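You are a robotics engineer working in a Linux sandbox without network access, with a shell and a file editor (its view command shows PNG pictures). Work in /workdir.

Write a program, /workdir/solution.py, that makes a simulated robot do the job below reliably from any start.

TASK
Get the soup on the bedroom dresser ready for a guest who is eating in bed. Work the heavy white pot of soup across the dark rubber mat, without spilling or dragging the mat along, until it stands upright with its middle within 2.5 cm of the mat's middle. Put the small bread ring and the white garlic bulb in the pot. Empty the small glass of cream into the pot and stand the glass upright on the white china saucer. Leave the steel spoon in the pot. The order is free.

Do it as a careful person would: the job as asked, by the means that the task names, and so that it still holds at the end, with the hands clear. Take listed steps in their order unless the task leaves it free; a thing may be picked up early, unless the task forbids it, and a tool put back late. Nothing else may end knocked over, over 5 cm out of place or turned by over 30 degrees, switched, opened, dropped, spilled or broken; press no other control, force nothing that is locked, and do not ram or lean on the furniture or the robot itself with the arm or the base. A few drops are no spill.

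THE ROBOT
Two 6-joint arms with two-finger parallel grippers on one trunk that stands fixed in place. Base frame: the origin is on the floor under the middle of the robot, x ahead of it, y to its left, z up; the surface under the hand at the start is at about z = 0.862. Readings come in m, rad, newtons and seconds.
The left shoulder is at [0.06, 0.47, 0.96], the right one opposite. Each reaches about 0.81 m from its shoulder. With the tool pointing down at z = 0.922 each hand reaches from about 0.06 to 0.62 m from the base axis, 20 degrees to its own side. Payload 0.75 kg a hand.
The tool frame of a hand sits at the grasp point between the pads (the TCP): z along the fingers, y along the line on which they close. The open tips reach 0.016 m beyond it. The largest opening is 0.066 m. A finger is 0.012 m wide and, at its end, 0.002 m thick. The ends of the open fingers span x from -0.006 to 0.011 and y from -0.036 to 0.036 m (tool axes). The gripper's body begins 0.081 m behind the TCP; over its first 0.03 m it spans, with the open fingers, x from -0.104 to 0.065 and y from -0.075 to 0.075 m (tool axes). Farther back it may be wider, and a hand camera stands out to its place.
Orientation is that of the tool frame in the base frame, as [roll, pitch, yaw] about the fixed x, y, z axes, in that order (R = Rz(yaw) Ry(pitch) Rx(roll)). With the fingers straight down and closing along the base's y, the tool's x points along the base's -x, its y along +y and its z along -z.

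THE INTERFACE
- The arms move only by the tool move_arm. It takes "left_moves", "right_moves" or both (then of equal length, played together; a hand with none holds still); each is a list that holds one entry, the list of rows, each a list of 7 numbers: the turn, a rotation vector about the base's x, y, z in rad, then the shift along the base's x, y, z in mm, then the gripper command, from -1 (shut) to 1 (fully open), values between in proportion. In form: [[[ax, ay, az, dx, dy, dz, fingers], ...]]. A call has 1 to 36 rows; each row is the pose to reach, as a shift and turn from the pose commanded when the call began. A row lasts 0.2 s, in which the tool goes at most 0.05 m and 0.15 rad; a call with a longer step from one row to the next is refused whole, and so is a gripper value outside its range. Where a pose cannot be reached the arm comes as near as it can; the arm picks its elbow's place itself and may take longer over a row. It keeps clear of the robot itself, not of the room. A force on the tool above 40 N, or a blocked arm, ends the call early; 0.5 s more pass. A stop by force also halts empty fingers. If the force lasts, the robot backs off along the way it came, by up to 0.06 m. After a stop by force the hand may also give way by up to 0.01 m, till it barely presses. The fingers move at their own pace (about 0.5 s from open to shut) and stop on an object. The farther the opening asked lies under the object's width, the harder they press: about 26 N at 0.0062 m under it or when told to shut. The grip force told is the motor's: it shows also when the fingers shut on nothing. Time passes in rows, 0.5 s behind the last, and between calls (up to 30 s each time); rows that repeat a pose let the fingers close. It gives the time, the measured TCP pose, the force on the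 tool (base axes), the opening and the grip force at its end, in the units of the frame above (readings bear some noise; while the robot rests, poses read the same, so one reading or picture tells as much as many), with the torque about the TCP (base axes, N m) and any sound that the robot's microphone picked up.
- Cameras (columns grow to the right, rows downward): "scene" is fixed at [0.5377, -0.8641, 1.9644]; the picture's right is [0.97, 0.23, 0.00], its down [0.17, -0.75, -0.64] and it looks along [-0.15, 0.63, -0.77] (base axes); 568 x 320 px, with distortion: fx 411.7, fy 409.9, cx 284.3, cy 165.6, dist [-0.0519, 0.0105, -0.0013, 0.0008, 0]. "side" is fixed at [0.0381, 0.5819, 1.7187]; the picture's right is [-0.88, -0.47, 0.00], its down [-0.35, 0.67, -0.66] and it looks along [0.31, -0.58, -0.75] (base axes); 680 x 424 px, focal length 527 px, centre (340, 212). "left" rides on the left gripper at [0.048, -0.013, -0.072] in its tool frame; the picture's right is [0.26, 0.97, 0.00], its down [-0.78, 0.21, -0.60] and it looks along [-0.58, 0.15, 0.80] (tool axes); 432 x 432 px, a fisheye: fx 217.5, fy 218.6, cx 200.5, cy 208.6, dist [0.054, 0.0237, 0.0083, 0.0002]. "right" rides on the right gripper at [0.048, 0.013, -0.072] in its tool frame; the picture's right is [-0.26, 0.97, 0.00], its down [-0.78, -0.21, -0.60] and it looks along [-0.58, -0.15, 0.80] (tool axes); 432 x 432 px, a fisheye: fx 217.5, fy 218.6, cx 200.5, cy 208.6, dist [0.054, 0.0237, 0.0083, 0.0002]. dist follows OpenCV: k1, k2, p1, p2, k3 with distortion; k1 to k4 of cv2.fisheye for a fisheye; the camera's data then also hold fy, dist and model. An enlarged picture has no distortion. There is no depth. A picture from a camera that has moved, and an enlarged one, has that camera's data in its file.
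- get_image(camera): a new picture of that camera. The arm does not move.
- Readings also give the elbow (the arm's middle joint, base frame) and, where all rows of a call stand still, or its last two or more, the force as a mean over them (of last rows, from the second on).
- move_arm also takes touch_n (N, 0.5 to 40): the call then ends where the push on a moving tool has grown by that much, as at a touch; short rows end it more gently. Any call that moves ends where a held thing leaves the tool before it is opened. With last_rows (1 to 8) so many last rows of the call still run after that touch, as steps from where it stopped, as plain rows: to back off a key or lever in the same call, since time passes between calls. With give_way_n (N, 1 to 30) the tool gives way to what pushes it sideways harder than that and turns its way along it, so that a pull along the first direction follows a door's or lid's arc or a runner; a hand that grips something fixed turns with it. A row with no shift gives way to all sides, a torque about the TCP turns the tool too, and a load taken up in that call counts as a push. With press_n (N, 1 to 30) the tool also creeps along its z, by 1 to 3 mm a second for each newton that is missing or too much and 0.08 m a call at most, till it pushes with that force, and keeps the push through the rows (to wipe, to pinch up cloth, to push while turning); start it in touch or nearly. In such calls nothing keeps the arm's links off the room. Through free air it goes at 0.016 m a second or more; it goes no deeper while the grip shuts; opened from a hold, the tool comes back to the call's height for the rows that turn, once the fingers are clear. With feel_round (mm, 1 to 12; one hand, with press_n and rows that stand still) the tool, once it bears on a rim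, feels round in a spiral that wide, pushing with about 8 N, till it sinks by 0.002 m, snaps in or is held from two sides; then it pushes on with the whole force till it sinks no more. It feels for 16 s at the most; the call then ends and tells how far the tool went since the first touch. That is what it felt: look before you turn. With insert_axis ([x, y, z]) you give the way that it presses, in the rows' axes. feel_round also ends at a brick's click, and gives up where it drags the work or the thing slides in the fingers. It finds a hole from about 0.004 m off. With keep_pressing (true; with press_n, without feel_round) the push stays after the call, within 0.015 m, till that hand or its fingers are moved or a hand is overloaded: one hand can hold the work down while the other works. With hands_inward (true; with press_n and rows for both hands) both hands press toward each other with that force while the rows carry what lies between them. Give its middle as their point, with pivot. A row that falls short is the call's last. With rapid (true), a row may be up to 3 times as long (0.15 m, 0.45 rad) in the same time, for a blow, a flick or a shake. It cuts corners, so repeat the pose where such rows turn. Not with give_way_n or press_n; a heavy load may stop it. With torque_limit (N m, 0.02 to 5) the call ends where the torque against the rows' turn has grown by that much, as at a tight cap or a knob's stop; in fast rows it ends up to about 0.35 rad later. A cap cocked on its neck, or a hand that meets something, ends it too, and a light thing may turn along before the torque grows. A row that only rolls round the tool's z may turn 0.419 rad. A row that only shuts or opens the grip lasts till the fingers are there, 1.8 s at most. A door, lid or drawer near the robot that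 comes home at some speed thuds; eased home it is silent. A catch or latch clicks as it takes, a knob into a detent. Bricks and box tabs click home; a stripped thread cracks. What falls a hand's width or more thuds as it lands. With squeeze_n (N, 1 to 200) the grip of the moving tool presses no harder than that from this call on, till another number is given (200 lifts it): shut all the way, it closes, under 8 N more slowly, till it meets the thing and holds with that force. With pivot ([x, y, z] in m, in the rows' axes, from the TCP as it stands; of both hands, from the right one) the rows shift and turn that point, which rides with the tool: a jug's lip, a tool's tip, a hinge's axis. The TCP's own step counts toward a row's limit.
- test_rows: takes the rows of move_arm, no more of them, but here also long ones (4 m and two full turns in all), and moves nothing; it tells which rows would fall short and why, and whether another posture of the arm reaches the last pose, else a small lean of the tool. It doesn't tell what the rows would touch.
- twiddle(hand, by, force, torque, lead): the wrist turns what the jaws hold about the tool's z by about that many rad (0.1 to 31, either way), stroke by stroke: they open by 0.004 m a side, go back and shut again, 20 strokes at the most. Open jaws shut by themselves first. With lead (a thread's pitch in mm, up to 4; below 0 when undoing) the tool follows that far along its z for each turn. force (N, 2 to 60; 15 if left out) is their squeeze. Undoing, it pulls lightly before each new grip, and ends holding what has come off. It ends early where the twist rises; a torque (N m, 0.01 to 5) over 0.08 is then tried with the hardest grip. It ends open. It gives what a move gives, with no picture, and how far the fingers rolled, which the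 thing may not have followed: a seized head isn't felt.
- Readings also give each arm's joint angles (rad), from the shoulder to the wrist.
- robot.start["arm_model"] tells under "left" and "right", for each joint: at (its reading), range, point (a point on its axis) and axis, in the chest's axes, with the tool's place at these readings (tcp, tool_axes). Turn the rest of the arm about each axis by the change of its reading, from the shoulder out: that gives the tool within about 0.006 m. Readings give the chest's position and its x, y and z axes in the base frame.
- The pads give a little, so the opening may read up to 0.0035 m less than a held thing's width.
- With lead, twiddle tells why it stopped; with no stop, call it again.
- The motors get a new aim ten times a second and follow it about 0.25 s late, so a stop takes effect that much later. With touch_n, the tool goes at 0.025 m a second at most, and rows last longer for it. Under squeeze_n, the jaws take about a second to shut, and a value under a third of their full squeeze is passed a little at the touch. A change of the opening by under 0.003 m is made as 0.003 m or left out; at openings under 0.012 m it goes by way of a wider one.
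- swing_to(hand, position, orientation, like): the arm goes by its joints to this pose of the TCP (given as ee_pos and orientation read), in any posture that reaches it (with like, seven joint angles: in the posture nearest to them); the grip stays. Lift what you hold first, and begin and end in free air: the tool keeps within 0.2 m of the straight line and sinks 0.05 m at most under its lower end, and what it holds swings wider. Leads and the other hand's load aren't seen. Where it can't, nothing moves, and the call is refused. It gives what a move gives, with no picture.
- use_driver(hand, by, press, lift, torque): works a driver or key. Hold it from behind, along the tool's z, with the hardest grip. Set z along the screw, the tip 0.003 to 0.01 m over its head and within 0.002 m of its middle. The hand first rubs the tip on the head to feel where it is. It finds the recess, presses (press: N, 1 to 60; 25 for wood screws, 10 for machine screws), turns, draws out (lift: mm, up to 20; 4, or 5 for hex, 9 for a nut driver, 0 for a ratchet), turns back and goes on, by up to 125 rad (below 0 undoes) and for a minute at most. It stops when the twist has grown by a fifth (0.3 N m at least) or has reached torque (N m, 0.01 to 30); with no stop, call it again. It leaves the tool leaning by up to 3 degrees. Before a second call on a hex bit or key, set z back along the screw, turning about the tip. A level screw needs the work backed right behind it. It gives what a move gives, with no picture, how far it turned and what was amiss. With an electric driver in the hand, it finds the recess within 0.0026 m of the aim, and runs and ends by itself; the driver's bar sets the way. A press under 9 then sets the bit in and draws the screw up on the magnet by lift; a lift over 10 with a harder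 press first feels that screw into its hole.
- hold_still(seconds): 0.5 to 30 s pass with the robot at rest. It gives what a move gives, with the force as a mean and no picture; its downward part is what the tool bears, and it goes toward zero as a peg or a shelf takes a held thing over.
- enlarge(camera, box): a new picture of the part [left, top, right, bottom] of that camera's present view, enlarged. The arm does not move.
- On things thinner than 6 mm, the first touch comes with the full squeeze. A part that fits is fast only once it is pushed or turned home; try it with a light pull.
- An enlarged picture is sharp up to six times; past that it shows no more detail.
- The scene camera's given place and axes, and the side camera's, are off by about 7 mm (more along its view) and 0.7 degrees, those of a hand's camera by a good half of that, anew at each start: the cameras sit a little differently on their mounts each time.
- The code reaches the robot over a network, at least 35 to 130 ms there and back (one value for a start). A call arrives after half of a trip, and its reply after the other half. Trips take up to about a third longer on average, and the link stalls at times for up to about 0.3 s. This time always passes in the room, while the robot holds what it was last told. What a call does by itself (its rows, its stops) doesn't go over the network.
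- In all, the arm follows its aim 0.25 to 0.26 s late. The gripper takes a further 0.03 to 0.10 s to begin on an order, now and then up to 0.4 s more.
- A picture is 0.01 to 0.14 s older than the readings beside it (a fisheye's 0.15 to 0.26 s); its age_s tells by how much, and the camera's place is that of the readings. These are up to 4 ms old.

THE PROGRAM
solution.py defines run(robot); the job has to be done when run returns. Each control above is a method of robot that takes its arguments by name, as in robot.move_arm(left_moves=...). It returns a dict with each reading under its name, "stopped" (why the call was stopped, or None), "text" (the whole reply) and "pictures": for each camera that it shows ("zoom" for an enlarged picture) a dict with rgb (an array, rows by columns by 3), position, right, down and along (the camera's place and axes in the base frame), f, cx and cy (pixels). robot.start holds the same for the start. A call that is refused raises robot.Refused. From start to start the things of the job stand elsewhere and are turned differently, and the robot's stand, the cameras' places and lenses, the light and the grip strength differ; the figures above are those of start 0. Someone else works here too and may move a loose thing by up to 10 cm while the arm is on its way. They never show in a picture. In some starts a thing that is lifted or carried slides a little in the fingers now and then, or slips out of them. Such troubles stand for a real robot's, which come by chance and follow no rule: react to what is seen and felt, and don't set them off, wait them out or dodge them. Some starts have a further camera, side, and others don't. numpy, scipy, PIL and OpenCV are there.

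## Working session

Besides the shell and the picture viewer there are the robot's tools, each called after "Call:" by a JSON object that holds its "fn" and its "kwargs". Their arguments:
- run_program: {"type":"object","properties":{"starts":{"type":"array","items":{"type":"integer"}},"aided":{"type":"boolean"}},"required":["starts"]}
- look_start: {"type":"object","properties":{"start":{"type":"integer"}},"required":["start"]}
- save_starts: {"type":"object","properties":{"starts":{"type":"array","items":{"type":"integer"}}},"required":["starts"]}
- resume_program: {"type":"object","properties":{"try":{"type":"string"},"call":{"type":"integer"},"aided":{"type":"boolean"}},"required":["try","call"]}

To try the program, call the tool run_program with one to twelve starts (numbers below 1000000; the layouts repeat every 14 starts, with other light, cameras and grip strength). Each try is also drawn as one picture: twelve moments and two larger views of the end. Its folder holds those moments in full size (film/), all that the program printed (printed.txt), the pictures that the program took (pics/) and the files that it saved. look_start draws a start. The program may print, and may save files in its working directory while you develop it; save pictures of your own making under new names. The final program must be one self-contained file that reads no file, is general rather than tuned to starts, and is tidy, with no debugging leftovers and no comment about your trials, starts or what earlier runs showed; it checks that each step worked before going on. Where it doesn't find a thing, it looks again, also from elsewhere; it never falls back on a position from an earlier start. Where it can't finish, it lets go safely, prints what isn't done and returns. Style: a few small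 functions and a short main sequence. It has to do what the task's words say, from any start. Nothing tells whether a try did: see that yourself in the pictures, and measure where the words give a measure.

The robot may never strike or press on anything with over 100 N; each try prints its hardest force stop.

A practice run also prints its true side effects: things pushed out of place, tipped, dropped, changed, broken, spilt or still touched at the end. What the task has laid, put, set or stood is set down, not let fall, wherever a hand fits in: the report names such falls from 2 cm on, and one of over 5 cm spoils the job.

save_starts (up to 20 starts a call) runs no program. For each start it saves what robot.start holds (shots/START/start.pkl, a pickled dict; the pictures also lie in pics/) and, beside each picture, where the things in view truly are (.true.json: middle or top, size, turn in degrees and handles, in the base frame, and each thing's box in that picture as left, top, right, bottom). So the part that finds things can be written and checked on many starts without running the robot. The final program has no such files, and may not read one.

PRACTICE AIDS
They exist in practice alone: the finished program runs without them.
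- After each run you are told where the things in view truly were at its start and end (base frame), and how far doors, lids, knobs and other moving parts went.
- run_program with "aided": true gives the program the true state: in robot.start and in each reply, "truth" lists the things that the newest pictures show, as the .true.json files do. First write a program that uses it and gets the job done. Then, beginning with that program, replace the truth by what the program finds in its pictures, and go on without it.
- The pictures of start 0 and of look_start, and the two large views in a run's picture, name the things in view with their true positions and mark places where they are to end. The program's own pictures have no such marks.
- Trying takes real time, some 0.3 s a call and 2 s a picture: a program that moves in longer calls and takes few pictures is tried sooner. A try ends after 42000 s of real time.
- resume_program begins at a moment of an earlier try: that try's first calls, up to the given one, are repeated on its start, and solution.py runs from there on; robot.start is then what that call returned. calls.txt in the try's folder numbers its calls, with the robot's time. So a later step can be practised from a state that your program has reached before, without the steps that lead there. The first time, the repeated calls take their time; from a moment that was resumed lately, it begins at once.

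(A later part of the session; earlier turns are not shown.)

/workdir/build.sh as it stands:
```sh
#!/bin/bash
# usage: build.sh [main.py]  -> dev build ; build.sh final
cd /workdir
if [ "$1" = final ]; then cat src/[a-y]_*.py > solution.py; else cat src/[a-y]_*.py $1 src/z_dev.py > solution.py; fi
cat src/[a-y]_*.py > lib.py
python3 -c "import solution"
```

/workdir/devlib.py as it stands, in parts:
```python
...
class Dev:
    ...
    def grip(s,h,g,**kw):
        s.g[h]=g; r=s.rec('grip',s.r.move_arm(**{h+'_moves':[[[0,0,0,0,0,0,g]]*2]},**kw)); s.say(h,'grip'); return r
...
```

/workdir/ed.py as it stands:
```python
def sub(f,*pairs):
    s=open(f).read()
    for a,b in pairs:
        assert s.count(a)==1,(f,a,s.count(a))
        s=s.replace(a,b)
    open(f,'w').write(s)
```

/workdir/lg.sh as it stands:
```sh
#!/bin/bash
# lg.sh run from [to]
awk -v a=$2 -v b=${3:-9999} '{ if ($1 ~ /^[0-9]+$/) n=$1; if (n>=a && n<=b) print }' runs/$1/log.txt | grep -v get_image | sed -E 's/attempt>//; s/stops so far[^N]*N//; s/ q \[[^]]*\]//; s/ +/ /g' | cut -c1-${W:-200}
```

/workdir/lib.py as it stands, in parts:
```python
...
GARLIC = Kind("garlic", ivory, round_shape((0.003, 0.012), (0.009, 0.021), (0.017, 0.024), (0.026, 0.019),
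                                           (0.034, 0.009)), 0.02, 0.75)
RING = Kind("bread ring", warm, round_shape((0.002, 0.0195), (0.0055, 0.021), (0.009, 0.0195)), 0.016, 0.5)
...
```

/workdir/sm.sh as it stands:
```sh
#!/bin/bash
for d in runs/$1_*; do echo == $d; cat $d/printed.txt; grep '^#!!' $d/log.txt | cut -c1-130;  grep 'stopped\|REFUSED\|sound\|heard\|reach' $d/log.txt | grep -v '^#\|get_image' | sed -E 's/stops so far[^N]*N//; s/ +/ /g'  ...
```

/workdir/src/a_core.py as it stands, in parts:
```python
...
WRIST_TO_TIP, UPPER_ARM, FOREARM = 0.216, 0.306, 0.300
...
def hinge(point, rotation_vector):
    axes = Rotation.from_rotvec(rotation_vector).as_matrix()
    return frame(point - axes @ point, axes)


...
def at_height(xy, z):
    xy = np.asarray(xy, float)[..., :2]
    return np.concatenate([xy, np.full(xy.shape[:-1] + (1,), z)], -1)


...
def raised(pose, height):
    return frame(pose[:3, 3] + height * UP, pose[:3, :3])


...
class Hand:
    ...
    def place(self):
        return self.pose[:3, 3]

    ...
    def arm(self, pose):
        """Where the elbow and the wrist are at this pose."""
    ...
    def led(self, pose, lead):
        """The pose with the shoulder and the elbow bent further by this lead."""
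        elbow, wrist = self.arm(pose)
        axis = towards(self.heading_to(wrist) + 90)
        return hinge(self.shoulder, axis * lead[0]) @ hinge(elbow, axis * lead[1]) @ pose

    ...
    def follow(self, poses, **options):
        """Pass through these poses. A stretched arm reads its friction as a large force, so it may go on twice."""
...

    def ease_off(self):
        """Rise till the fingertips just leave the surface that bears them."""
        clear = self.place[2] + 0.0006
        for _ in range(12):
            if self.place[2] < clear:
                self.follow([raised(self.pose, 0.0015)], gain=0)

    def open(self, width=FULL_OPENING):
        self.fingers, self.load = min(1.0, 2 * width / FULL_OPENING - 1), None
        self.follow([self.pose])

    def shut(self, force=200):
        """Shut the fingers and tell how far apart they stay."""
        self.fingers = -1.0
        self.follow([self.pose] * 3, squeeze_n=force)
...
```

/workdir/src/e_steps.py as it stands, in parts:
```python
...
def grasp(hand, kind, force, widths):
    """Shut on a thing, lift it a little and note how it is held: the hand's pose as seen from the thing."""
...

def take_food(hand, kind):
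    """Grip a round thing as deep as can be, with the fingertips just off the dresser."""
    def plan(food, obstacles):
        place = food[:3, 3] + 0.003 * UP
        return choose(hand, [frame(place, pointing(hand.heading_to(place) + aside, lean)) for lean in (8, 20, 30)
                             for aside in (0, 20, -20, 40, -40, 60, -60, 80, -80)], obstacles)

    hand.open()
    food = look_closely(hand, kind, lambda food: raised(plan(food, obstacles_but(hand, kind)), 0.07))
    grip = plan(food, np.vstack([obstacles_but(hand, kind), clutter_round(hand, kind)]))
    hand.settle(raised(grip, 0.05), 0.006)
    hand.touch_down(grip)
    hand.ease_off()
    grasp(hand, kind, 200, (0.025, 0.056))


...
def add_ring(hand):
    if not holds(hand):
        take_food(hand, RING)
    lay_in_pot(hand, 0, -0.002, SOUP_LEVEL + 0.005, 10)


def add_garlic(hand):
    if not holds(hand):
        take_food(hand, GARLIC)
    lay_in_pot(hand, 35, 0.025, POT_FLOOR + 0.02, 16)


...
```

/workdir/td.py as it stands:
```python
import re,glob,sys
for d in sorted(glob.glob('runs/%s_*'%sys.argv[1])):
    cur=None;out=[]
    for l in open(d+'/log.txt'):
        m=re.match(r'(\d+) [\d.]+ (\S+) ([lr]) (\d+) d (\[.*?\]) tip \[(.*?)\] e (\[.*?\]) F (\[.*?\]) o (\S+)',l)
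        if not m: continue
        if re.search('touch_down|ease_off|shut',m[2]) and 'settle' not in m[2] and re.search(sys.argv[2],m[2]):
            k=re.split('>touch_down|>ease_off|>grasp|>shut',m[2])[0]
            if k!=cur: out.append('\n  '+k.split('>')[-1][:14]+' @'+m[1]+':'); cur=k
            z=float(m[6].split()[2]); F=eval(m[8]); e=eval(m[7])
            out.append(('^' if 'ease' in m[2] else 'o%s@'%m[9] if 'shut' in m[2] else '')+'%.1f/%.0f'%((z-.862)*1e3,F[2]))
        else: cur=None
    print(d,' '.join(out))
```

```bash
cd /workdir && for a in "011_start18 146 169" "011_start3 141 164"; do set -- $a; awk -v a=$2 -v b=$3 '{ if ($1 ~ /^[0-9]+$/) n=$1; if (n>=a && n<=b) print }' runs/$1/log.txt | grep -v get_image | sed -E 's/add_ring>take_food>//; s/ +/ /g; s/ o [0-9.]+ [0-9.]+//' | cut -c1-170; done
```

```text
146 229.2 open r 1 d [0.0, 0.0, 0.0] tip [ 0.2719 -0.1629 1.1731] e [0, -1, 1] F [2.8, -0.1, -9.6] q [1.15, -0.12, 1.33, -0.34, 1.67, 0.83]
147 232.4 look_closely>travel r 13 d [108.7, -146.3, -165.7] tip [ 0.3793 -0.3185 1.024 ] e [0, -9, 7] F [1.3, 2.0, 8.4] q [0.44, -0.13, 1.79, -0.02, 1.36, 0.02]
148 234.4 look_closely>travel>settle r 7 d [-3.6, 5.0, -73.1] tip [ 0.3763 -0.315 0.9503] e [-3, -3, -5] F [2.1, 0.0, 7.9] q [0.45, -0.06, 1.97, -0.01, 1.15, 0.02]
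149 235.8 look_closely>travel>settle r 4 d [-0.7, 3.4, -19.3] tip [ 0.3752 -0.3121 0.931 ] e [-4, -2, -4] F [2.9, 0.4, 7.9] q [0.46, -0.03, 2.0, -0.01, 1.1, 0.02]
# locate bread ring 0.98 [ 0.3782 -0.31 ] 0.0 err [11. 4.] z 0.867 yaw 31.0 tilt 0
151 237.3 settle r 4 d [-0.9, 0.1, -19.8] tip [ 0.375 -0.3107 0.9107] e [-3, -1, -4] F [2.1, 2.2, 8.8] q [0.46, 0.0, 2.03, -0.0, 1.04, 0.02]
152 238.7 touch_down>settle r 4 d [1.1, -0.4, -19.8] tip [ 0.3758 -0.3114 0.8904] e [-2, -1, -5] F [2.7, 1.3, 7.9] q [0.46, 0.04, 2.07, -0.01, 0.96, 0.02]
153 240.1 touch_down r 4 d [-0.7, -0.2, -19.0] tip [ 0.3758 -0.3119 0.8712] e [-2, -2, -5] F [2.2, 2.0, 8.1] q [0.46, 0.07, 2.1, -0.01, 0.9, 0.01]
154 240.8 touch_down r 1 d [-1.3, -0.7, -4.2] tip [ 0.3744 -0.3131 0.8672] e [-1, -1, -2] F [2.5, 2.1, 6.5] q [0.46, 0.08, 2.11, -0.01, 0.88, 0.01]
155 241.6 touch_down r 1 d [-1.2, -0.6, -3.8] tip [ 0.3734 -0.3137 0.8635] e [-1, -1, -2] F [3.7, 0.2, 9.6] q [0.46, 0.08, 2.11, -0.01, 0.88, 0.02]
156 242.4 touch_down r 1 d [-1.3, -0.7, -4.2] tip [ 0.3734 -0.3136 0.8635] e [0, 0, 2] F [3.3, 0.7, 14.8] q [0.46, 0.08, 2.11, -0.01, 0.88, 0.02]
157 243.2 ease_off r 1 d [0.0, 0.0, 1.5] tip [ 0.3734 -0.3136 0.8635] e [0, 0, -1] F [1.0, -1.0, 12.2] q [0.46, 0.08, 2.11, -0.01, 0.88, 0.02]
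158 243.9 ease_off r 1 d [0.0, 0.0, 1.5] tip [ 0.3735 -0.3137 0.8634] e [0, 0, -2] F [-1.2, -0.5, 6.8] q [0.46, 0.08, 2.11, -0.01, 0.88, 0.02]
159 244.7 ease_off r 1 d [0.0, 0.0, 1.5] tip [ 0.3733 -0.3138 0.8634] e [0, 0, -1] F [-2.5, -0.4, 4.6] q [0.46, 0.08, 2.11, -0.01, 0.88, 0.02]
160 245.5 ease_off r 1 d [0.0, 0.0, 1.5] tip [ 0.3725 -0.3142 0.8634] e [-1, 0, -1] F [-1.7, -1.0, 1.4] q [0.46, 0.08, 2.11, -0.01, 0.89, 0.02]
161 246.3 ease_off r 1 d [0.0, 0.0, 1.5] tip [ 0.3719 -0.3145 0.8633] e [-1, 0, -2] F [-0.9, -0.3, 1.5] q [0.46, 0.08, 2.11, -0.01, 0.89, 0.02]
162 247.1 ease_off r 1 d [0.0, 0.0, 1.5] tip [ 0.3701 -0.3153 0.8636] e [-2, -1, -1] F [-5.0, -1.6, -1.0] q [0.46, 0.08, 2.11, -0.01, 0.9, 0.02]
163 247.8 ease_off r 1 d [0.0, 0.0, 1.5] tip [ 0.3691 -0.3162 0.8632] e [-1, -1, -2] F [-1.0, -0.8, -2.4] q [0.46, 0.08, 2.11, -0.01, 0.91, 0.02]
164 248.6 ease_off r 1 d [0.0, 0.0, 1.5] tip [ 0.3671 -0.3169 0.8632] e [-2, -1, -2] F [-6.3, -4.2, -4.0] q [0.46, 0.08, 2.11, -0.01, 0.92, 0.02]
165 249.4 ease_off r 1 d [0.0, 0.0, 1.5] tip [ 0.3663 -0.3171 0.8631] e [-1, 0, -2] F [-7.7, -3.0, -5.9] q [0.46, 0.08, 2.11, -0.01, 0.92, 0.02]
166 250.2 ease_off r 1 d [0.0, 0.0, 1.5] tip [ 0.3652 -0.3177 0.8629] e [-1, -1, -2] F [-4.0, -3.6, -7.8] q [0.46, 0.08, 2.11, -0.01, 0.93, 0.02]
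167 250.9 ease_off r 1 d [0.0, 0.0, 1.5] tip [ 0.3655 -0.3175 0.8633] e [0, 0, -1] F [-4.0, -3.6, -8.4] q [0.46, 0.08, 2.11, -0.01, 0.93, 0.02]
168 251.7 ease_off r 1 d [0.0, 0.0, 1.5] tip [ 0.3655 -0.3176 0.8637] e [0, 0, -1] F [-4.9, -1.9, -8.7] q [0.46, 0.08, 2.11, -0.01, 0.93, 0.02]
169 253.5 grasp>shut r 3 d [0.0, 0.0, 0.0] tip [ 0.3655 -0.3176 0.8638] e [0, 0, 0] F [-0.2, 0.6, -1.0] q [0.46, 0.08, 2.11, -0.01, 0.93, 0.02] heard: crash
#!! PRINT add_ring: the bread ring is not in the fingers
# locate pot 0.91 [ 0.4233 -0.0578] 0.0 err [ 9. -8.] z 0.908 yaw 2.0 tilt 0
# locate mat 0.99 [ 0.425 -0.055] -1.0 err [ 5. -4.] z 0.864 yaw -90.0 tilt 0
143 225.8 open r 1 d [0.0, 0.0, 0.0] tip [ 0.2742 -0.1604 1.1739] e [0, 0, 0] F [1.5, -0.2, -8.3] q [1.16, -0.1, 1.32, -0.31, 1.59, 0.83]
144 229.0 look_closely>travel r 13 d [43.8, -175.3, -164.9] tip [ 0.3023 -0.3415 1.0242] e [-14, -5, 7] F [-0.3, 0.8, 6.9] q [0.47, -0.36, 2.0, 0.06, 1.35, -0.02]
145 231.2 look_closely>travel>settle r 8 d [8.5, 2.5, -72.6] tip [ 0.3123 -0.3399 0.9516] e [-1, -2, -3] F [1.1, 0.4, 6.2] q [0.48, -0.27, 2.17, 0.04, 1.1, -0.02]
146 232.6 look_closely>travel>settle r 4 d [3.8, 3.2, -19.5] tip [ 0.317 -0.3382 0.9321] e [0, -2, -3] F [1.5, -0.2, 6.4] q [0.49, -0.23, 2.21, 0.01, 1.01, 0.0]
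# locate bread ring 0.99 [ 0.3156 -0.3371] 0.0 err [-0. -5.] z 0.867 yaw -124.0 tilt 0
148 234.8 settle r 7 d [-1.8, 0.8, -20.0] tip [ 0.3145 -0.337 0.9107] e [-1, 0, -4] F [2.6, 0.1, 7.1] q [0.54, -0.21, 2.26, -0.05, 0.93, 0.43]
149 236.2 touch_down>settle r 4 d [-3.0, -2.5, -20.3] tip [ 0.3113 -0.3388 0.8914] e [-4, -2, -4] F [1.1, -0.1, 6.7] q [0.54, -0.17, 2.3, -0.06, 0.88, 0.45]
150 237.4 touch_down>settle r 3 d [7.9, 3.8, 9.6] tip [ 0.314 -0.3374 0.8928] e [-2, 0, -2] F [-5.7, -2.4, -3.4] q [0.53, -0.17, 2.3, -0.04, 0.87, 0.42]
151 238.8 touch_down r 4 d [-6.3, -4.2, -27.2] tip [ 0.3122 -0.3377 0.8739] e [-3, -1, -2] F [1.9, 0.5, 6.9] q [0.53, -0.13, 2.33, -0.05, 0.8, 0.43]
152 239.6 touch_down r 1 d [-1.3, -0.7, -3.5] tip [ 0.3113 -0.3381 0.8712] e [-1, 0, -1] F [0.8, 1.6, 6.2] q [0.53, -0.13, 2.34, -0.05, 0.79, 0.43]
153 240.4 touch_down r 1 d [-1.1, -0.6, -2.9] tip [ 0.3105 -0.3386 0.8684] e [-1, 0, -1] F [-0.3, 1.0, 5.9] q [0.53, -0.13, 2.35, -0.05, 0.78, 0.43]
154 241.2 touch_down r 1 d [-1.1, -0.6, -2.8] tip [ 0.3086 -0.3397 0.8651] e [-2, -1, -1] F [2.0, 0.8, 6.8] q [0.53, -0.12, 2.35, -0.05, 0.78, 0.44]
155 242.0 touch_down r 1 d [-1.3, -0.8, -3.6] tip [ 0.3082 -0.3401 0.8632] e [0, 0, 0] F [2.0, 0.5, 16.3] q [0.53, -0.12, 2.36, -0.05, 0.77, 0.44]
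156 242.8 ease_off r 1 d [0.0, 0.0, 1.5] tip [ 0.3083 -0.3401 0.8631] e [0, 0, -2] F [1.6, 1.6, 11.7] q [0.53, -0.12, 2.36, -0.05, 0.77, 0.44]
157 243.6 ease_off r 1 d [0.0, 0.0, 1.5] tip [ 0.3083 -0.3402 0.8631] e [0, 0, -2] F [3.9, 4.7, 8.0] q [0.53, -0.12, 2.36, -0.05, 0.77, 0.44]
158 244.4 ease_off r 1 d [0.0, 0.0, 1.5] tip [ 0.3082 -0.3404 0.8632] e [0, 0, -1] F [4.2, 4.4, 4.3] q [0.53, -0.12, 2.36, -0.05, 0.77, 0.44]
159 245.2 ease_off r 1 d [0.0, 0.0, 1.5] tip [ 0.3079 -0.3406 0.8633] e [0, 0, -1] F [1.6, 3.2, -1.8] q [0.53, -0.12, 2.36, -0.05, 0.77, 0.44]
160 246.0 ease_off r 1 d [0.0, 0.0, 1.5] tip [ 0.3062 -0.3424 0.8632] e [-2, -2, -2] F [5.0, 2.1, -2.9] q [0.53, -0.12, 2.36, -0.05, 0.78, 0.44]
161 246.8 ease_off r 1 d [0.0, 0.0, 1.5] tip [ 0.305 -0.3435 0.8637] e [-1, -1, -1] F [2.0, -1.3, -5.4] q [0.53, -0.12, 2.36, -0.05, 0.79, 0.44]
162 247.6 ease_off r 1 d [0.0, 0.0, 1.5] tip [ 0.3033 -0.3443 0.8635] e [-2, -1, -2] F [-1.4, -3.0, -7.2] q [0.53, -0.12, 2.36, -0.05, 0.8, 0.44]
163 248.4 ease_off r 1 d [0.0, 0.0, 1.5] tip [ 0.3026 -0.3438 0.8639] e [-1, 1, -1] F [-2.1, -2.0, -8.3] q [0.53, -0.12, 2.35, -0.05, 0.81, 0.44]
164 250.0 grasp>shut r 3 d [0.0, 0.0, 0.0] tip [ 0.3027 -0.3436 0.8644] e [0, 0, 0] F [-2.2, -2.9, -6.3] q [0.53, -0.12, 2.35, -0.05, 0.81, 0.44]
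#!! PRINT add_ring: the bread ring is not in the fingers
```

```bash
cd /workdir && python3 - <<'E'
from ed import sub
sub('src/a_core.py',('''    def ease_off(self):
        """Rise till the fingertips just leave the surface that bears them."""
        clear = self.place[2] + 0.0006
        for _ in range(12):
            if self.place[2] < clear:
                self.follow([raised(self.pose, 0.0015)], gain=0)
''','''    def ease_off(self):
        """Rise by the shoulder alone till the fingertips just leave the surface that bears them."""
        clear = self.place[2] + 0.0006
        for _ in range(20):
            if self.place[2] < clear:
                self.follow([self.led(self.pose, [-0.004, 0.0])], gain=0)

    def swing_over(self, place):
        """Bring the fingertips over a place close by with the wrist alone, which has the least play."""
        for _ in range(4):
            pose, miss = self.pose, at_height(place - self.place, 0)
            if np.linalg.norm(miss) > 0.0025:
                self.follow([hinge(self.arm(pose)[1], 0.8 * np.cross(pose[:3, 2], miss) / WRIST_TO_TIP) @ pose], gain=0)
'''))
sub('src/e_steps.py',('def take_food(hand, kind):','def take_food(hand, kind, force):'),
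('''    hand.ease_off()
    grasp(hand, kind, 200, (0.025, 0.056))''','''    hand.ease_off()
    hand.swing_over(grip[:3, 3])
    grasp(hand, kind, force, (0.025, 0.056))'''),
('take_food(hand, RING)','take_food(hand, RING, 10)'),('take_food(hand, GARLIC)','take_food(hand, GARLIC, 16)'))
E
./build.sh p0.py; W=230 ./lg.sh 010_start24 229 238
```

```text
229 343.1 add_garlic>grasp>shut r 3 d [0.0, 0.0, 0.0] tip [ 0.3771 -0.4032 0.8722] e [0, 1, -1] F [-0.2, -0.9, 5.0] o 0.0462 8.8
230 344.9 add_garlic>grasp>lift r 6 d [6.0, 1.3, 42.3] tip [ 0.3765 -0.4016 0.8999] e [-1, 2, -2] F [-1.3, 0.4, -10.1] o 0.0462 9.1
232 347.2 add_garlic>lay_in_pot>look_at_pot>look_closely>travel>lift r 8 d [0.0, 0.0, 117.1] tip [ 0.3807 -0.3978 1.0176] e [4, 4, 1] F [1.5, -0.6, -9.5] o 0.0462 9.0
233 352.0 add_garlic>lay_in_pot>look_at_pot>look_closely>travel r 18 d [17.4, 334.9, 19.9] tip [ 0.3997 -0.0733 1.0447] e [5, -6, -1] F [1.4, 0.6, -0.3] o 0.0191 0.0 stopped in row 17 (right hand): the held thing left the tool; th
#!! PRINT add_garlic: the right hand was stopped in row 17 (right hand): the held thing left the tool; the commanded pose is now the measured one
234 354.2 holds r 8 d [0.0, 0.0, 0.0] tip [ 0.3997 -0.0733 1.0447] e [0, 0, 0] F [0.3, 1.2, 1.5] o 0.0 21.5
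235 355.2 let_go>open r 1 d [0.0, 0.0, 0.0] tip [ 0.3997 -0.0733 1.0447] e [0, 0, 0] F [0.9, 0.3, 0.2] o 0.0361 0.0
236 356.3 add_garlic>hover_over>open r 1 d [0.0, 0.0, 0.0] tip [ 0.3997 -0.0733 1.0447] e [0, 0, 0] F [0.6, 1.1, 1.3] o 0.066 0.0
237 359.3 add_garlic>hover_over>look_closely>sightings>travel r 12 d [-130.5, -98.6, 123.2] tip [ 0.2655 -0.165 1.1584] e [-5, 5, -2] F [1.4, -0.8, -10.2] o 0.066 0.0
# locate garlic 0.44 [ 0.5622 -0.5622] 0.0 err [ 115. -500.] z 0.882 yaw 25.0 tilt 131
```

Call:
{"fn": "run_program", "kwargs": {"starts": [24,25,3,18], "aided": true}}

```text
start 24: the program ran to its end; ended at 482 s after 330 calls; force stops 0; side effects: none; picture: runs/012_start24/film.png
truly, at the start (base frame, m): small enamel pot middle [0.42, 0.03, 0.908], turned 0.0 degrees; bar mat middle [0.42, -0.05, 0.864], turned -90.0 degrees; hard bread ring middle [0.31, -0.275, 0.867], turned 87.0 degrees; small pot top [0.42, 0.03, 0.87], turned 0.0 degrees; garlic middle [0.368, -0.403, 0.882], turned -133.0 degrees; small glass middle [0.358, 0.214, 0.89], turned -33.0 degrees; saucer top [0.587, 0.202, 0.866], turned 179.0 degrees; soup spoon middle [0.591, -0.067, 0.866], turned -90.0 degrees; humidifier dial middle [0.375, 0.42, 0.906], turned to 0.0 degrees (shut 0.0, open 90.0); air humidifier middle [0.494, 0.4, 1.009], turned -90.0 degrees; lid middle [0.6, 0.55, 1.055], turned -90.0 degrees; desk fan vanes middle [0.531, -0.71, 1.082], turned to 0.0 degrees (shut 0.0, open 180.0); phone charging pad middle [0.528, -0.5, 0.867], turned -90.0 degrees; bottle of soft water middle [0.6, 0.55, 0.961], turned -90.0 degrees; battery charger middle [0.525, -0.3, 0.877], turned -90.0 degrees; desk fan middle [0.582, -0.71, 1.026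], turned -90.0 degrees
truly, at the end (base frame, m): small enamel pot middle [0.417, -0.047, 0.908], turned 0.0 degrees; bar mat middle [0.42, -0.049, 0.864], turned -90.0 degrees; hard bread ring middle [0.43, -0.083, 0.891], turned 127.0 degrees; small pot top [0.417, -0.047, 0.87], turned 0.0 degrees; garlic middle [0.42, -0.026, 0.89], turned -64.0 degrees; small glass middle [0.591, 0.201, 0.894], turned -7.0 degrees; saucer top [0.587, 0.202, 0.866], turned 179.0 degrees; soup spoon middle [0.405, -0.056, 0.916], turned -73.0 degrees; humidifier dial middle [0.375, 0.42, 0.906], turned to 0.0 degrees (shut 0.0, open 90.0); air humidifier middle [0.494, 0.4, 1.009], turned -90.0 degrees; battery charger middle [0.525, -0.3, 0.877], turned -90.0 degrees; radio tuning knob middle [0.599, -0.339, 1.445], turned to 0.0 degrees (shut 0.0, open 270.0); battery charger right spring contact middle [0.566, -0.319, 0.888], slid to -0.0 (shut 0.0, open 0.004); battery charger middle spring contact middle [0.566, -0.3, 0.888], slid to -0.0 (shut 0.0, open 0.004); radio volume knob middle [0.599, -0.299, 1.445], turned to 0.0 degrees (shut 0.0, open 270.0); battery charger left spring contact middle [0.566, -0.281, 0.888], slid to -0.0 (shut 0.0, open 0.004)
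truly, parts that move: humidifier dial turns from 0 (shut) to 90 (open) degrees: 0 at the start, 0 to 0 on the way, 0 at the end; desk fan vanes turns from 0 (shut) to 180 (open) degrees: 0 at the start, 0 to 0 on the way, 0 at the end; radio volume knob turns from 0 (shut) to 270 (open) degrees: 0 at the start, 0 to 0 on the way, 0 at the end; battery charger left spring contact slides from 0 (shut) to 4 (open) mm: -0 at the start, -0 to -0 on the way, -0 at the end; battery charger middle spring contact slides from 0 (shut) to 4 (open) mm: -0 at the start, -0 to -0 on the way, -0 at the end; battery charger right spring contact slides from 0 (shut) to 4 (open) mm: -0 at the start, -0 to -0 on the way, -0 at the end; radio tuning knob turns from 0 (shut) to 270 (open) degrees: 0 at the start, 0 to 0 on the way, 0 at the end; left dresser top drawer slides from 0 (shut) to 300 (open) mm: 0 at the start, 0 to 0 on the way, 0 at the end
lay_spoon_aside: the right hand was stopped in row 9 (right hand): the held thing left the tool; the commanded pose is now the measured one
add_ring: the bread ring is not in the fingers

start 25: the program ran to its end; ended at 432 s after 300 calls; force stops 0; side effects: none; picture: runs/012_start25/film.png
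truly, at the start (base frame, m): small enamel pot middle [0.42, 0.03, 0.908], turned 0.0 degrees; bar mat middle [0.42, -0.05, 0.864], turned -90.0 degrees; hard bread ring middle [0.406, -0.312, 0.867], turned -25.0 degrees; small pot top [0.42, 0.03, 0.87], turned 0.0 degrees; garlic middle [0.402, -0.408, 0.882], turned 171.0 degrees; small glass middle [0.354, 0.254, 0.89], turned 137.0 degrees; saucer top [0.546, 0.191, 0.866], turned 87.0 degrees; soup spoon middle [0.591, -0.067, 0.866], turned -90.0 degrees; humidifier dial middle [0.375, 0.42, 0.906], turned to 0.0 degrees (shut 0.0, open 90.0); air humidifier middle [0.494, 0.4, 1.009], turned -90.0 degrees; lid middle [0.6, 0.55, 1.055], turned -90.0 degrees; desk fan vanes middle [0.531, -0.71, 1.082], turned to 0.0 degrees (shut 0.0, open 180.0); phone charging pad middle [0.528, -0.5, 0.867], turned -90.0 degrees; bottle of soft water middle [0.6, 0.55, 0.961], turned -90.0 degrees; battery charger middle [0.525, -0.3, 0.877], turned -90.0 degrees; battery charger right spring contact middle [0.566, -0.319, 0.888], slid to -0.0 (shut 0.0, open 0.004)
truly, at the end (base frame, m): small enamel pot middle [0.418, -0.046, 0.908], turned 0.0 degrees; bar mat middle [0.42, -0.048, 0.864], turned -90.0 degrees; hard bread ring middle [0.419, -0.087, 0.89], turned 101.0 degrees; small pot top [0.418, -0.046, 0.87], turned 0.0 degrees; garlic middle [0.419, -0.013, 0.89], turned -112.0 degrees; small glass middle [0.555, 0.194, 0.894], turned 137.0 degrees; saucer top [0.546, 0.191, 0.866], turned 87.0 degrees; soup spoon middle [0.406, -0.054, 0.916], turned -73.0 degrees; humidifier dial middle [0.375, 0.42, 0.906], turned to 0.0 degrees (shut 0.0, open 90.0); air humidifier middle [0.494, 0.4, 1.009], turned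 -90.0 degrees; battery charger middle [0.525, -0.3, 0.877], turned -90.0 degrees; lid middle [0.6, 0.55, 1.055], turned -90.0 degrees; battery charger right spring contact middle [0.566, -0.319, 0.888], slid to -0.0 (shut 0.0, open 0.004); battery charger middle spring contact middle [0.566, -0.3, 0.888], slid to -0.0 (shut 0.0, open 0.004); battery charger left spring contact middle [0.566, -0.281, 0.888], slid to -0.0 (shut 0.0, open 0.004)
truly, parts that move: humidifier dial turns from 0 (shut) to 90 (open) degrees: 0 at the start, 0 to 0 on the way, 0 at the end; desk fan vanes turns from 0 (shut) to 180 (open) degrees: 0 at the start, 0 to 0 on the way, 0 at the end; battery charger right spring contact slides from 0 (shut) to 4 (open) mm: -0 at the start, -0 to -0 on the way, -0 at the end; battery charger left spring contact slides from 0 (shut) to 4 (open) mm: -0 at the start, -0 to -0 on the way, -0 at the end; battery charger middle spring contact slides from 0 (shut) to 4 (open) mm: -0 at the start, -0 to -0 on the way, -0 at the end; left dresser top drawer slides from 0 (shut) to 300 (open) mm: 0 at the start, 0 to 0 on the way, 0 at the end; right dresser top drawer slides from 0 (shut) to 300 (open) mm: 0 at the start, 0 to 0 on the way, 0 at the end
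add_ring: the right hand was stopped in row 6 (right hand): the held thing left the tool; the commanded pose is now the measured one

start 3: the program ran to its end; ended at 437 s after 296 calls; force stops 0; side effects: none; picture: runs/012_start3/film.png
truly, at the start (base frame, m): small enamel pot middle [0.42, 0.03, 0.908], turned 0.0 degrees; bar mat middle [0.42, -0.05, 0.864], turned -90.0 degrees; hard bread ring middle [0.316, -0.332, 0.867], turned -124.0 degrees; small pot top [0.42, 0.03, 0.87], turned 0.0 degrees; garlic middle [0.42, -0.29, 0.882], turned 112.0 degrees; small glass middle [0.314, 0.153, 0.89], turned 12.0 degrees; saucer top [0.508, 0.194, 0.866], turned 95.0 degrees; soup spoon middle [0.591, -0.067, 0.866], turned -90.0 degrees; humidifier dial middle [0.375, 0.42, 0.906], turned to 0.0 degrees (shut 0.0, open 90.0); air humidifier middle [0.494, 0.4, 1.009], turned -90.0 degrees; lid middle [0.6, 0.55, 1.055], turned -90.0 degrees; desk fan vanes middle [0.531, -0.71, 1.082], turned to 0.0 degrees (shut 0.0, open 180.0); phone charging pad middle [0.528, -0.5, 0.867], turned -90.0 degrees; bottle of soft water middle [0.6, 0.55, 0.961], turned -90.0 degrees; battery charger middle [0.525, -0.3, 0.877], turned -90.0 degrees; desk fan speed dial middle [0.515, -0.71, 0.909], turned to 0.0 degrees (shut 0.0, open 120.0)
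truly, at the end (base frame, m): small enamel pot middle [0.415, -0.051, 0.908], turned 1.0 degrees; bar mat middle [0.42, -0.049, 0.864], turned -90.0 degrees; hard bread ring middle [0.415, -0.081, 0.89], turned -95.0 degrees; small pot top [0.415, -0.051, 0.87], turned 1.0 degrees; garlic middle [0.419, -0.017, 0.89], turned 168.0 degrees; small glass middle [0.511, 0.196, 0.894], turned 43.0 degrees; saucer top [0.508, 0.194, 0.866], turned 95.0 degrees; soup spoon middle [0.397, -0.06, 0.918], turned -74.0 degrees; humidifier dial middle [0.375, 0.42, 0.906], turned to 0.0 degrees (shut 0.0, open 90.0); air humidifier middle [0.494, 0.4, 1.009], turned -90.0 degrees; battery charger middle [0.525, -0.3, 0.877], turned -90.0 degrees; lid middle [0.6, 0.55, 1.055], turned -90.0 degrees; radio tuning knob middle [0.599, -0.339, 1.445], turned to 0.0 degrees (shut 0.0, open 270.0); radio volume knob middle [0.599, -0.299, 1.445], turned to 0.0 degrees (shut 0.0, open 270.0)
truly, parts that move: humidifier dial turns from 0 (shut) to 90 (open) degrees: 0 at the start, 0 to 0 on the way, 0 at the end; desk fan vanes turns from 0 (shut) to 180 (open) degrees: 0 at the start, 0 to 0 on the way, 0 at the end; desk fan speed dial turns from 0 (shut) to 120 (open) degrees: 0 at the start, 0 to 0 on the way, 0 at the end; radio volume knob turns from 0 (shut) to 270 (open) degrees: 0 at the start, 0 to 0 on the way, 0 at the end; battery charger left spring contact slides from 0 (shut) to 4 (open) mm: -0 at the start, -0 to -0 on the way, -0 at the end; battery charger middle spring contact slides from 0 (shut) to 4 (open) mm: -0 at the start, -0 to -0 on the way, -0 at the end; battery charger right spring contact slides from 0 (shut) to 4 (open) mm: -0 at the start, -0 to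 -0 on the way, -0 at the end; right dresser top drawer slides from 0 (shut) to 300 (open) mm: 0 at the start, 0 to 0 on the way, 0 at the end
lay_spoon_aside: the spoon is not in the fingers

start 18: the program ran to its end; ended at 396 s after 269 calls; force stops 0; side effects: none; picture: runs/012_start18/film.png
truly, at the start (base frame, m): small enamel pot middle [0.42, 0.03, 0.908], turned 0.0 degrees; bar mat middle [0.42, -0.05, 0.864], turned -90.0 degrees; hard bread ring middle [0.367, -0.314, 0.867], turned 31.0 degrees; small pot top [0.42, 0.03, 0.87], turned 0.0 degrees; garlic middle [0.437, -0.278, 0.882], turned -90.0 degrees; small glass middle [0.379, 0.204, 0.89], turned -139.0 degrees; saucer top [0.638, 0.18, 0.866], turned -92.0 degrees; soup spoon middle [0.591, -0.067, 0.866], turned -90.0 degrees; humidifier dial middle [0.375, 0.42, 0.906], turned to 0.0 degrees (shut 0.0, open 90.0); air humidifier middle [0.494, 0.4, 1.009], turned -90.0 degrees; lid middle [0.6, 0.55, 1.055], turned -90.0 degrees; desk fan vanes middle [0.531, -0.71, 1.082], turned to 0.0 degrees (shut 0.0, open 180.0); phone charging pad middle [0.528, -0.5, 0.867], turned -90.0 degrees; bottle of soft water middle [0.6, 0.55, 0.961], turned -90.0 degrees; battery charger middle [0.525, -0.3, 0.877], turned -90.0 degrees; desk fan middle [0.582, -0.71, 1.026], turned -90.0 degrees
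truly, at the end (base frame, m): small enamel pot middle [0.416, -0.05, 0.908], turned 0.0 degrees; bar mat middle [0.42, -0.05, 0.864], turned -90.0 degrees; hard bread ring middle [0.402, -0.082, 0.891], turned 35.0 degrees; small pot top [0.416, -0.05, 0.87], turned 0.0 degrees; garlic middle [0.416, -0.014, 0.89], turned -24.0 degrees; small glass middle [0.639, 0.179, 0.894], turned -125.0 degrees; saucer top [0.638, 0.18, 0.866], turned -92.0 degrees; soup spoon middle [0.404, -0.057, 0.916], turned -73.0 degrees; humidifier dial middle [0.375, 0.42, 0.906], turned to 0.0 degrees (shut 0.0, open 90.0); air humidifier middle [0.494, 0.4, 1.009], turned -90.0 degrees; lid middle [0.6, 0.55, 1.055], turned -90.0 degrees; battery charger middle [0.525, -0.3, 0.877], turned -90.0 degrees; radio tuning knob middle [0.599, -0.339, 1.445], turned to 0.0 degrees (shut 0.0, open 270.0); radio volume knob middle [0.599, -0.299, 1.445], turned to 0.0 degrees (shut 0.0, open 270.0); phone charging pad middle [0.528, -0.5, 0.867], turned -90.0 degrees
truly, parts that move: humidifier dial turns from 0 (shut) to 90 (open) degrees: 0 at the start, 0 to 0 on the way, 0 at the end; desk fan vanes turns from 0 (shut) to 180 (open) degrees: 0 at the start, 0 to 0 on the way, 0 at the end; battery charger left spring contact slides from 0 (shut) to 4 (open) mm: -0 at the start, -0 to -0 on the way, -0 at the end; battery charger right spring contact slides from 0 (shut) to 4 (open) mm: -0 at the start, -0 to -0 on the way, -0 at the end; battery charger middle spring contact slides from 0 (shut) to 4 (open) mm: -0 at the start, -0 to -0 on the way, -0 at the end; left dresser top drawer slides from 0 (shut) to 300 (open) mm: 0 at the start, 0 to 0 on the way, 0 at the end; radio volume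 knob turns from 0 (shut) to 270 (open) degrees: 0 at the start, 0 to 0 on the way, 0 at the end; right dresser top drawer slides from 0 (shut) to 300 (open) mm: 0 at the start, 0 to 0 on the way, 0 at the end
```

```bash
cd /workdir; python3 gr.py 012; ./sm.sh 012 | grep -v '^#!!' | cut -c1-220; python3 td.py 012 'ring|garlic' | cut -c1-260
```

```text
012_start18 171 d ring truth-tip [-12.8   0.3] known-tip [ 0.3 -0.8] z 3.7 lean 6 o 0.0393 8.5 moved [-2.2 -0. ] dz 26
012_start18 216 garlic truth-tip [-9.9 -3.6] known-tip [-0.3  1.3] z 3.7 lean 7 o 0.0449 15.1 moved [ 0.8 -2.1] dz 29
012_start24 195 d ring truth-tip [ 14.  -35.1] known-tip [-7.2 12.4] z 4.8 lean 8 o 0.0 0.1 moved [ 20.1 -31.1] dz 0
012_start24 235 d ring truth-tip [-5.2  9.7] known-tip [ 2.5 -1.6] z 6.4 lean 5 o 0.0444 9.1 moved [ 3.9 -3.8] dz 31
012_start24 278 garlic truth-tip [-10.1   2.1] known-tip [0.3 1. ] z 5.2 lean 7 o 0.0471 13.3 moved [0. 0.] dz 29
012_start25 168 d ring truth-tip [-10.8  10.4] known-tip [ 2.7 -1.8] z 4.7 lean 5 o 0.04 8.4 moved [ 0.7 -0.7] dz 0
012_start25 202 d ring truth-tip [-9.4  9.8] known-tip [ 4.  -1.7] z 6.4 lean 4 o 0.0392 8.1 moved [1.4 0. ] dz 31
012_start25 246 garlic truth-tip [-12.9   5. ] known-tip [4.4 2.9] z 3.7 lean 4 o 0.0472 15.3 moved [ 1.  -0.2] dz 28
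012_start3 191 d ring truth-tip [3.7 4.3] known-tip [2.6 1.4] z 3.3 lean 10 o 0.0408 8.8 moved [ 4.  -0.5] dz 31
012_start3 237 garlic truth-tip [7.6 4.1] known-tip [ 3.7 -0.2] z 5.3 lean 10 o 0.0445 16.3 moved [0.9 1.8] dz 29
== runs/012_start18
saucer 69 65 73; humidifier 47; pot 1.00 88 94 91 84 93 90 95 83 91 85 84 90 86 78; garlic 97 91; glass 90 84; spoon 93 82 85; bread 90 99; 
== runs/012_start24
lay_spoon_aside: the right hand was stopped in row 9 (right hand): the held thing left the tool; the commanded pose is now the measured one
add_ring: the bread ring is not in the fingers
107 178.2 lay_spoon_aside r 10 d [-0.2, -109.2, 1.0] tip [ 0.5858 -0.1693 0.9119] e [3, 11, 13] F [-5.7, -3.1, -2.2] o 0.0 25.2 q [0.58, 0.56, 1.32, -0.21, 0.77, 0.7] stopped in row 9 (right hand): the held thing left th
saucer 77 73 84; humidifier 50; pot 94 1.00 89 98 88 93 97 93 84 87 90 77 87 80 75; garlic 91 90; glass 89 83; spoon 93 84 87 79 83; bread 86 96 -0.01 83 98; 
== runs/012_start25
add_ring: the right hand was stopped in row 6 (right hand): the held thing left the tool; the commanded pose is now the measured one
169 255.0 add_ring>take_food>grasp>lift r 6 d [2.2, 0.9, 32.2] tip [ 0.422 -0.3117 0.8961] e [1, 0, -1] F [1.9, 0.9, 1.6] o 0.0258 0.1 q [0.4, 0.14, 1.92, 0.04, 1.01, -0.39] stopped in row 6 (right hand): the held thing 
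saucer 69 59 79; humidifier 58; pot 92 99 92 79 70 95 88 97 82 83 82 78 83 78 77; garlic 96 88; glass 87 86; spoon 84 85 98; bread 85 86 84 84; 
== runs/012_start3
lay_spoon_aside: the spoon is not in the fingers
saucer 72 70 90; humidifier 58; pot 85 90 95 68 71 91 87 85 83 84 86 82 91 82 76; garlic 99 99; glass 88 94; spoon 95 83 85 1.00 96 84; bread 88 98; 
runs/012_start18 
  take_food @153: 9.8/8 5.5/7 1.9/6 1.0/22 ^1.0/18 ^1.0/13 ^1.0/13 ^1.0/8 ^0.9/7 ^0.9/6 ^0.8/3 ^0.8/1 ^0.8/-2 ^1.0/-1 ^1.0/-5 ^2.3/-2 
  take_food @171: o0.0393@3.7/-1 
  take_food @197: 11.0/7 7.0/8 3.6/7 1.2/14 ^1.2/11 ^1.2/7 ^1.1/10 ^1.1/7 ^1.1/4 ^1.0/5 ^1.0/1 ^1.1/3 ^1.1/-0 ^1.0/-5 ^1.1/-4 ^1.0/-7 ^2.0/-8 
  take_food @216: o0.0449@3.7/0
runs/012_start24 
  take_food @178: 13.2/7 9.1/8 5.4/7 2.3/5 1.5/20 ^1.5/15 ^1.5/13 ^1.5/6 ^1.5/9 ^1.5/6 ^1.4/4 ^1.4/1 ^1.4/-2 ^1.5/-3 ^1.9/-5 ^4.1/-3 
  take_food @195: o0.0@4.8/-3 
  take_food @214: 14.5/8 11.9/8 8.3/7 4.5/4 2.5/12 2.4/14 ^2.5/16 ^2.4/14 ^2.4/9 ^2.3/11 ^2.3/8 ^2.5/8 ^2.4/3 ^2.5/0 ^2.3/0 ^2.3/-2 ^2.3/-4 ^2.7/-7 ^5.7/-3 
  take_food @235: o0.0444@6.4/0 
  take_food @261: 9.4/7 6.0/7 2.4/8 2.3/14 ^2.3/17 ^2.2/14 ^2.2/12 ^2.2/13 ^2.2/8 ^2.2/5 ^2.2/2 ^2.2/2 ^2.2/-1 ^2.2/-6 ^3.5/-2 
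  take_food @278: o0.0471@5.2/-1
runs/012_start25 
  take_food @150: 12.0/6 9.0/7 6.2/7 3.4/5 3.2/15 ^3.3/17 ^3.3/12 ^3.3/7 ^3.3/9 ^3.3/6 ^3.2/6 ^3.2/1 ^3.2/-3 ^3.2/-0 ^3.1/-5 ^4.1/-3 
  take_food @168: o0.04@4.7/0 
  take_food @184: 15.3/7 12.9/7 10.1/7 6.3/6 3.6/7 3.2/14 ^3.2/14 ^3.2/10 ^3.1/11 ^3.1/7 ^3.1/6 ^3.1/4 ^3.1/4 ^3.1/-0 ^3.0/-5 ^3.0/-3 ^2.9/-7 ^4.5/-4 o0.0392@6.4/-0 
  take_food @228: 9.2/7 5.1/7 3.2/9 3.0/22 ^2.9/19 ^2.9/16 ^3.0/16 ^2.9/12 ^3.0/9 ^2.9/8 ^2.9/4 ^2.9/5 ^2.9/2 ^2.9/-1 ^2.8/-2 ^2.8/-4 ^3.7/-3 
  take_food @246: o0.0472@3.7/1
runs/012_start3 
  take_food @175: 12.0/7 8.5/7 5.0/3 1.2/11 1.1/15 ^1.0/19 ^1.0/13 ^1.0/9 ^1.1/10 ^1.1/3 ^1.2/4 ^1.2/3 ^1.4/0 ^1.4/0 ^2.3/-3 
  take_food @191: o0.0408@3.3/-0 
  take_food @219: 13.5/6 10.2/6 5.5/7 1.4/8 1.2/16 ^1.2/10 ^1.3/13 ^1.3/6 ^1.3/5 ^1.4/-0 ^1.4/3 ^1.4/-0 ^1.5/1 ^1.5/-5 ^1.6/-2 ^1.7/-4 ^4.4/-2 
  take_food @237: o0.0445@5.3/-1
```

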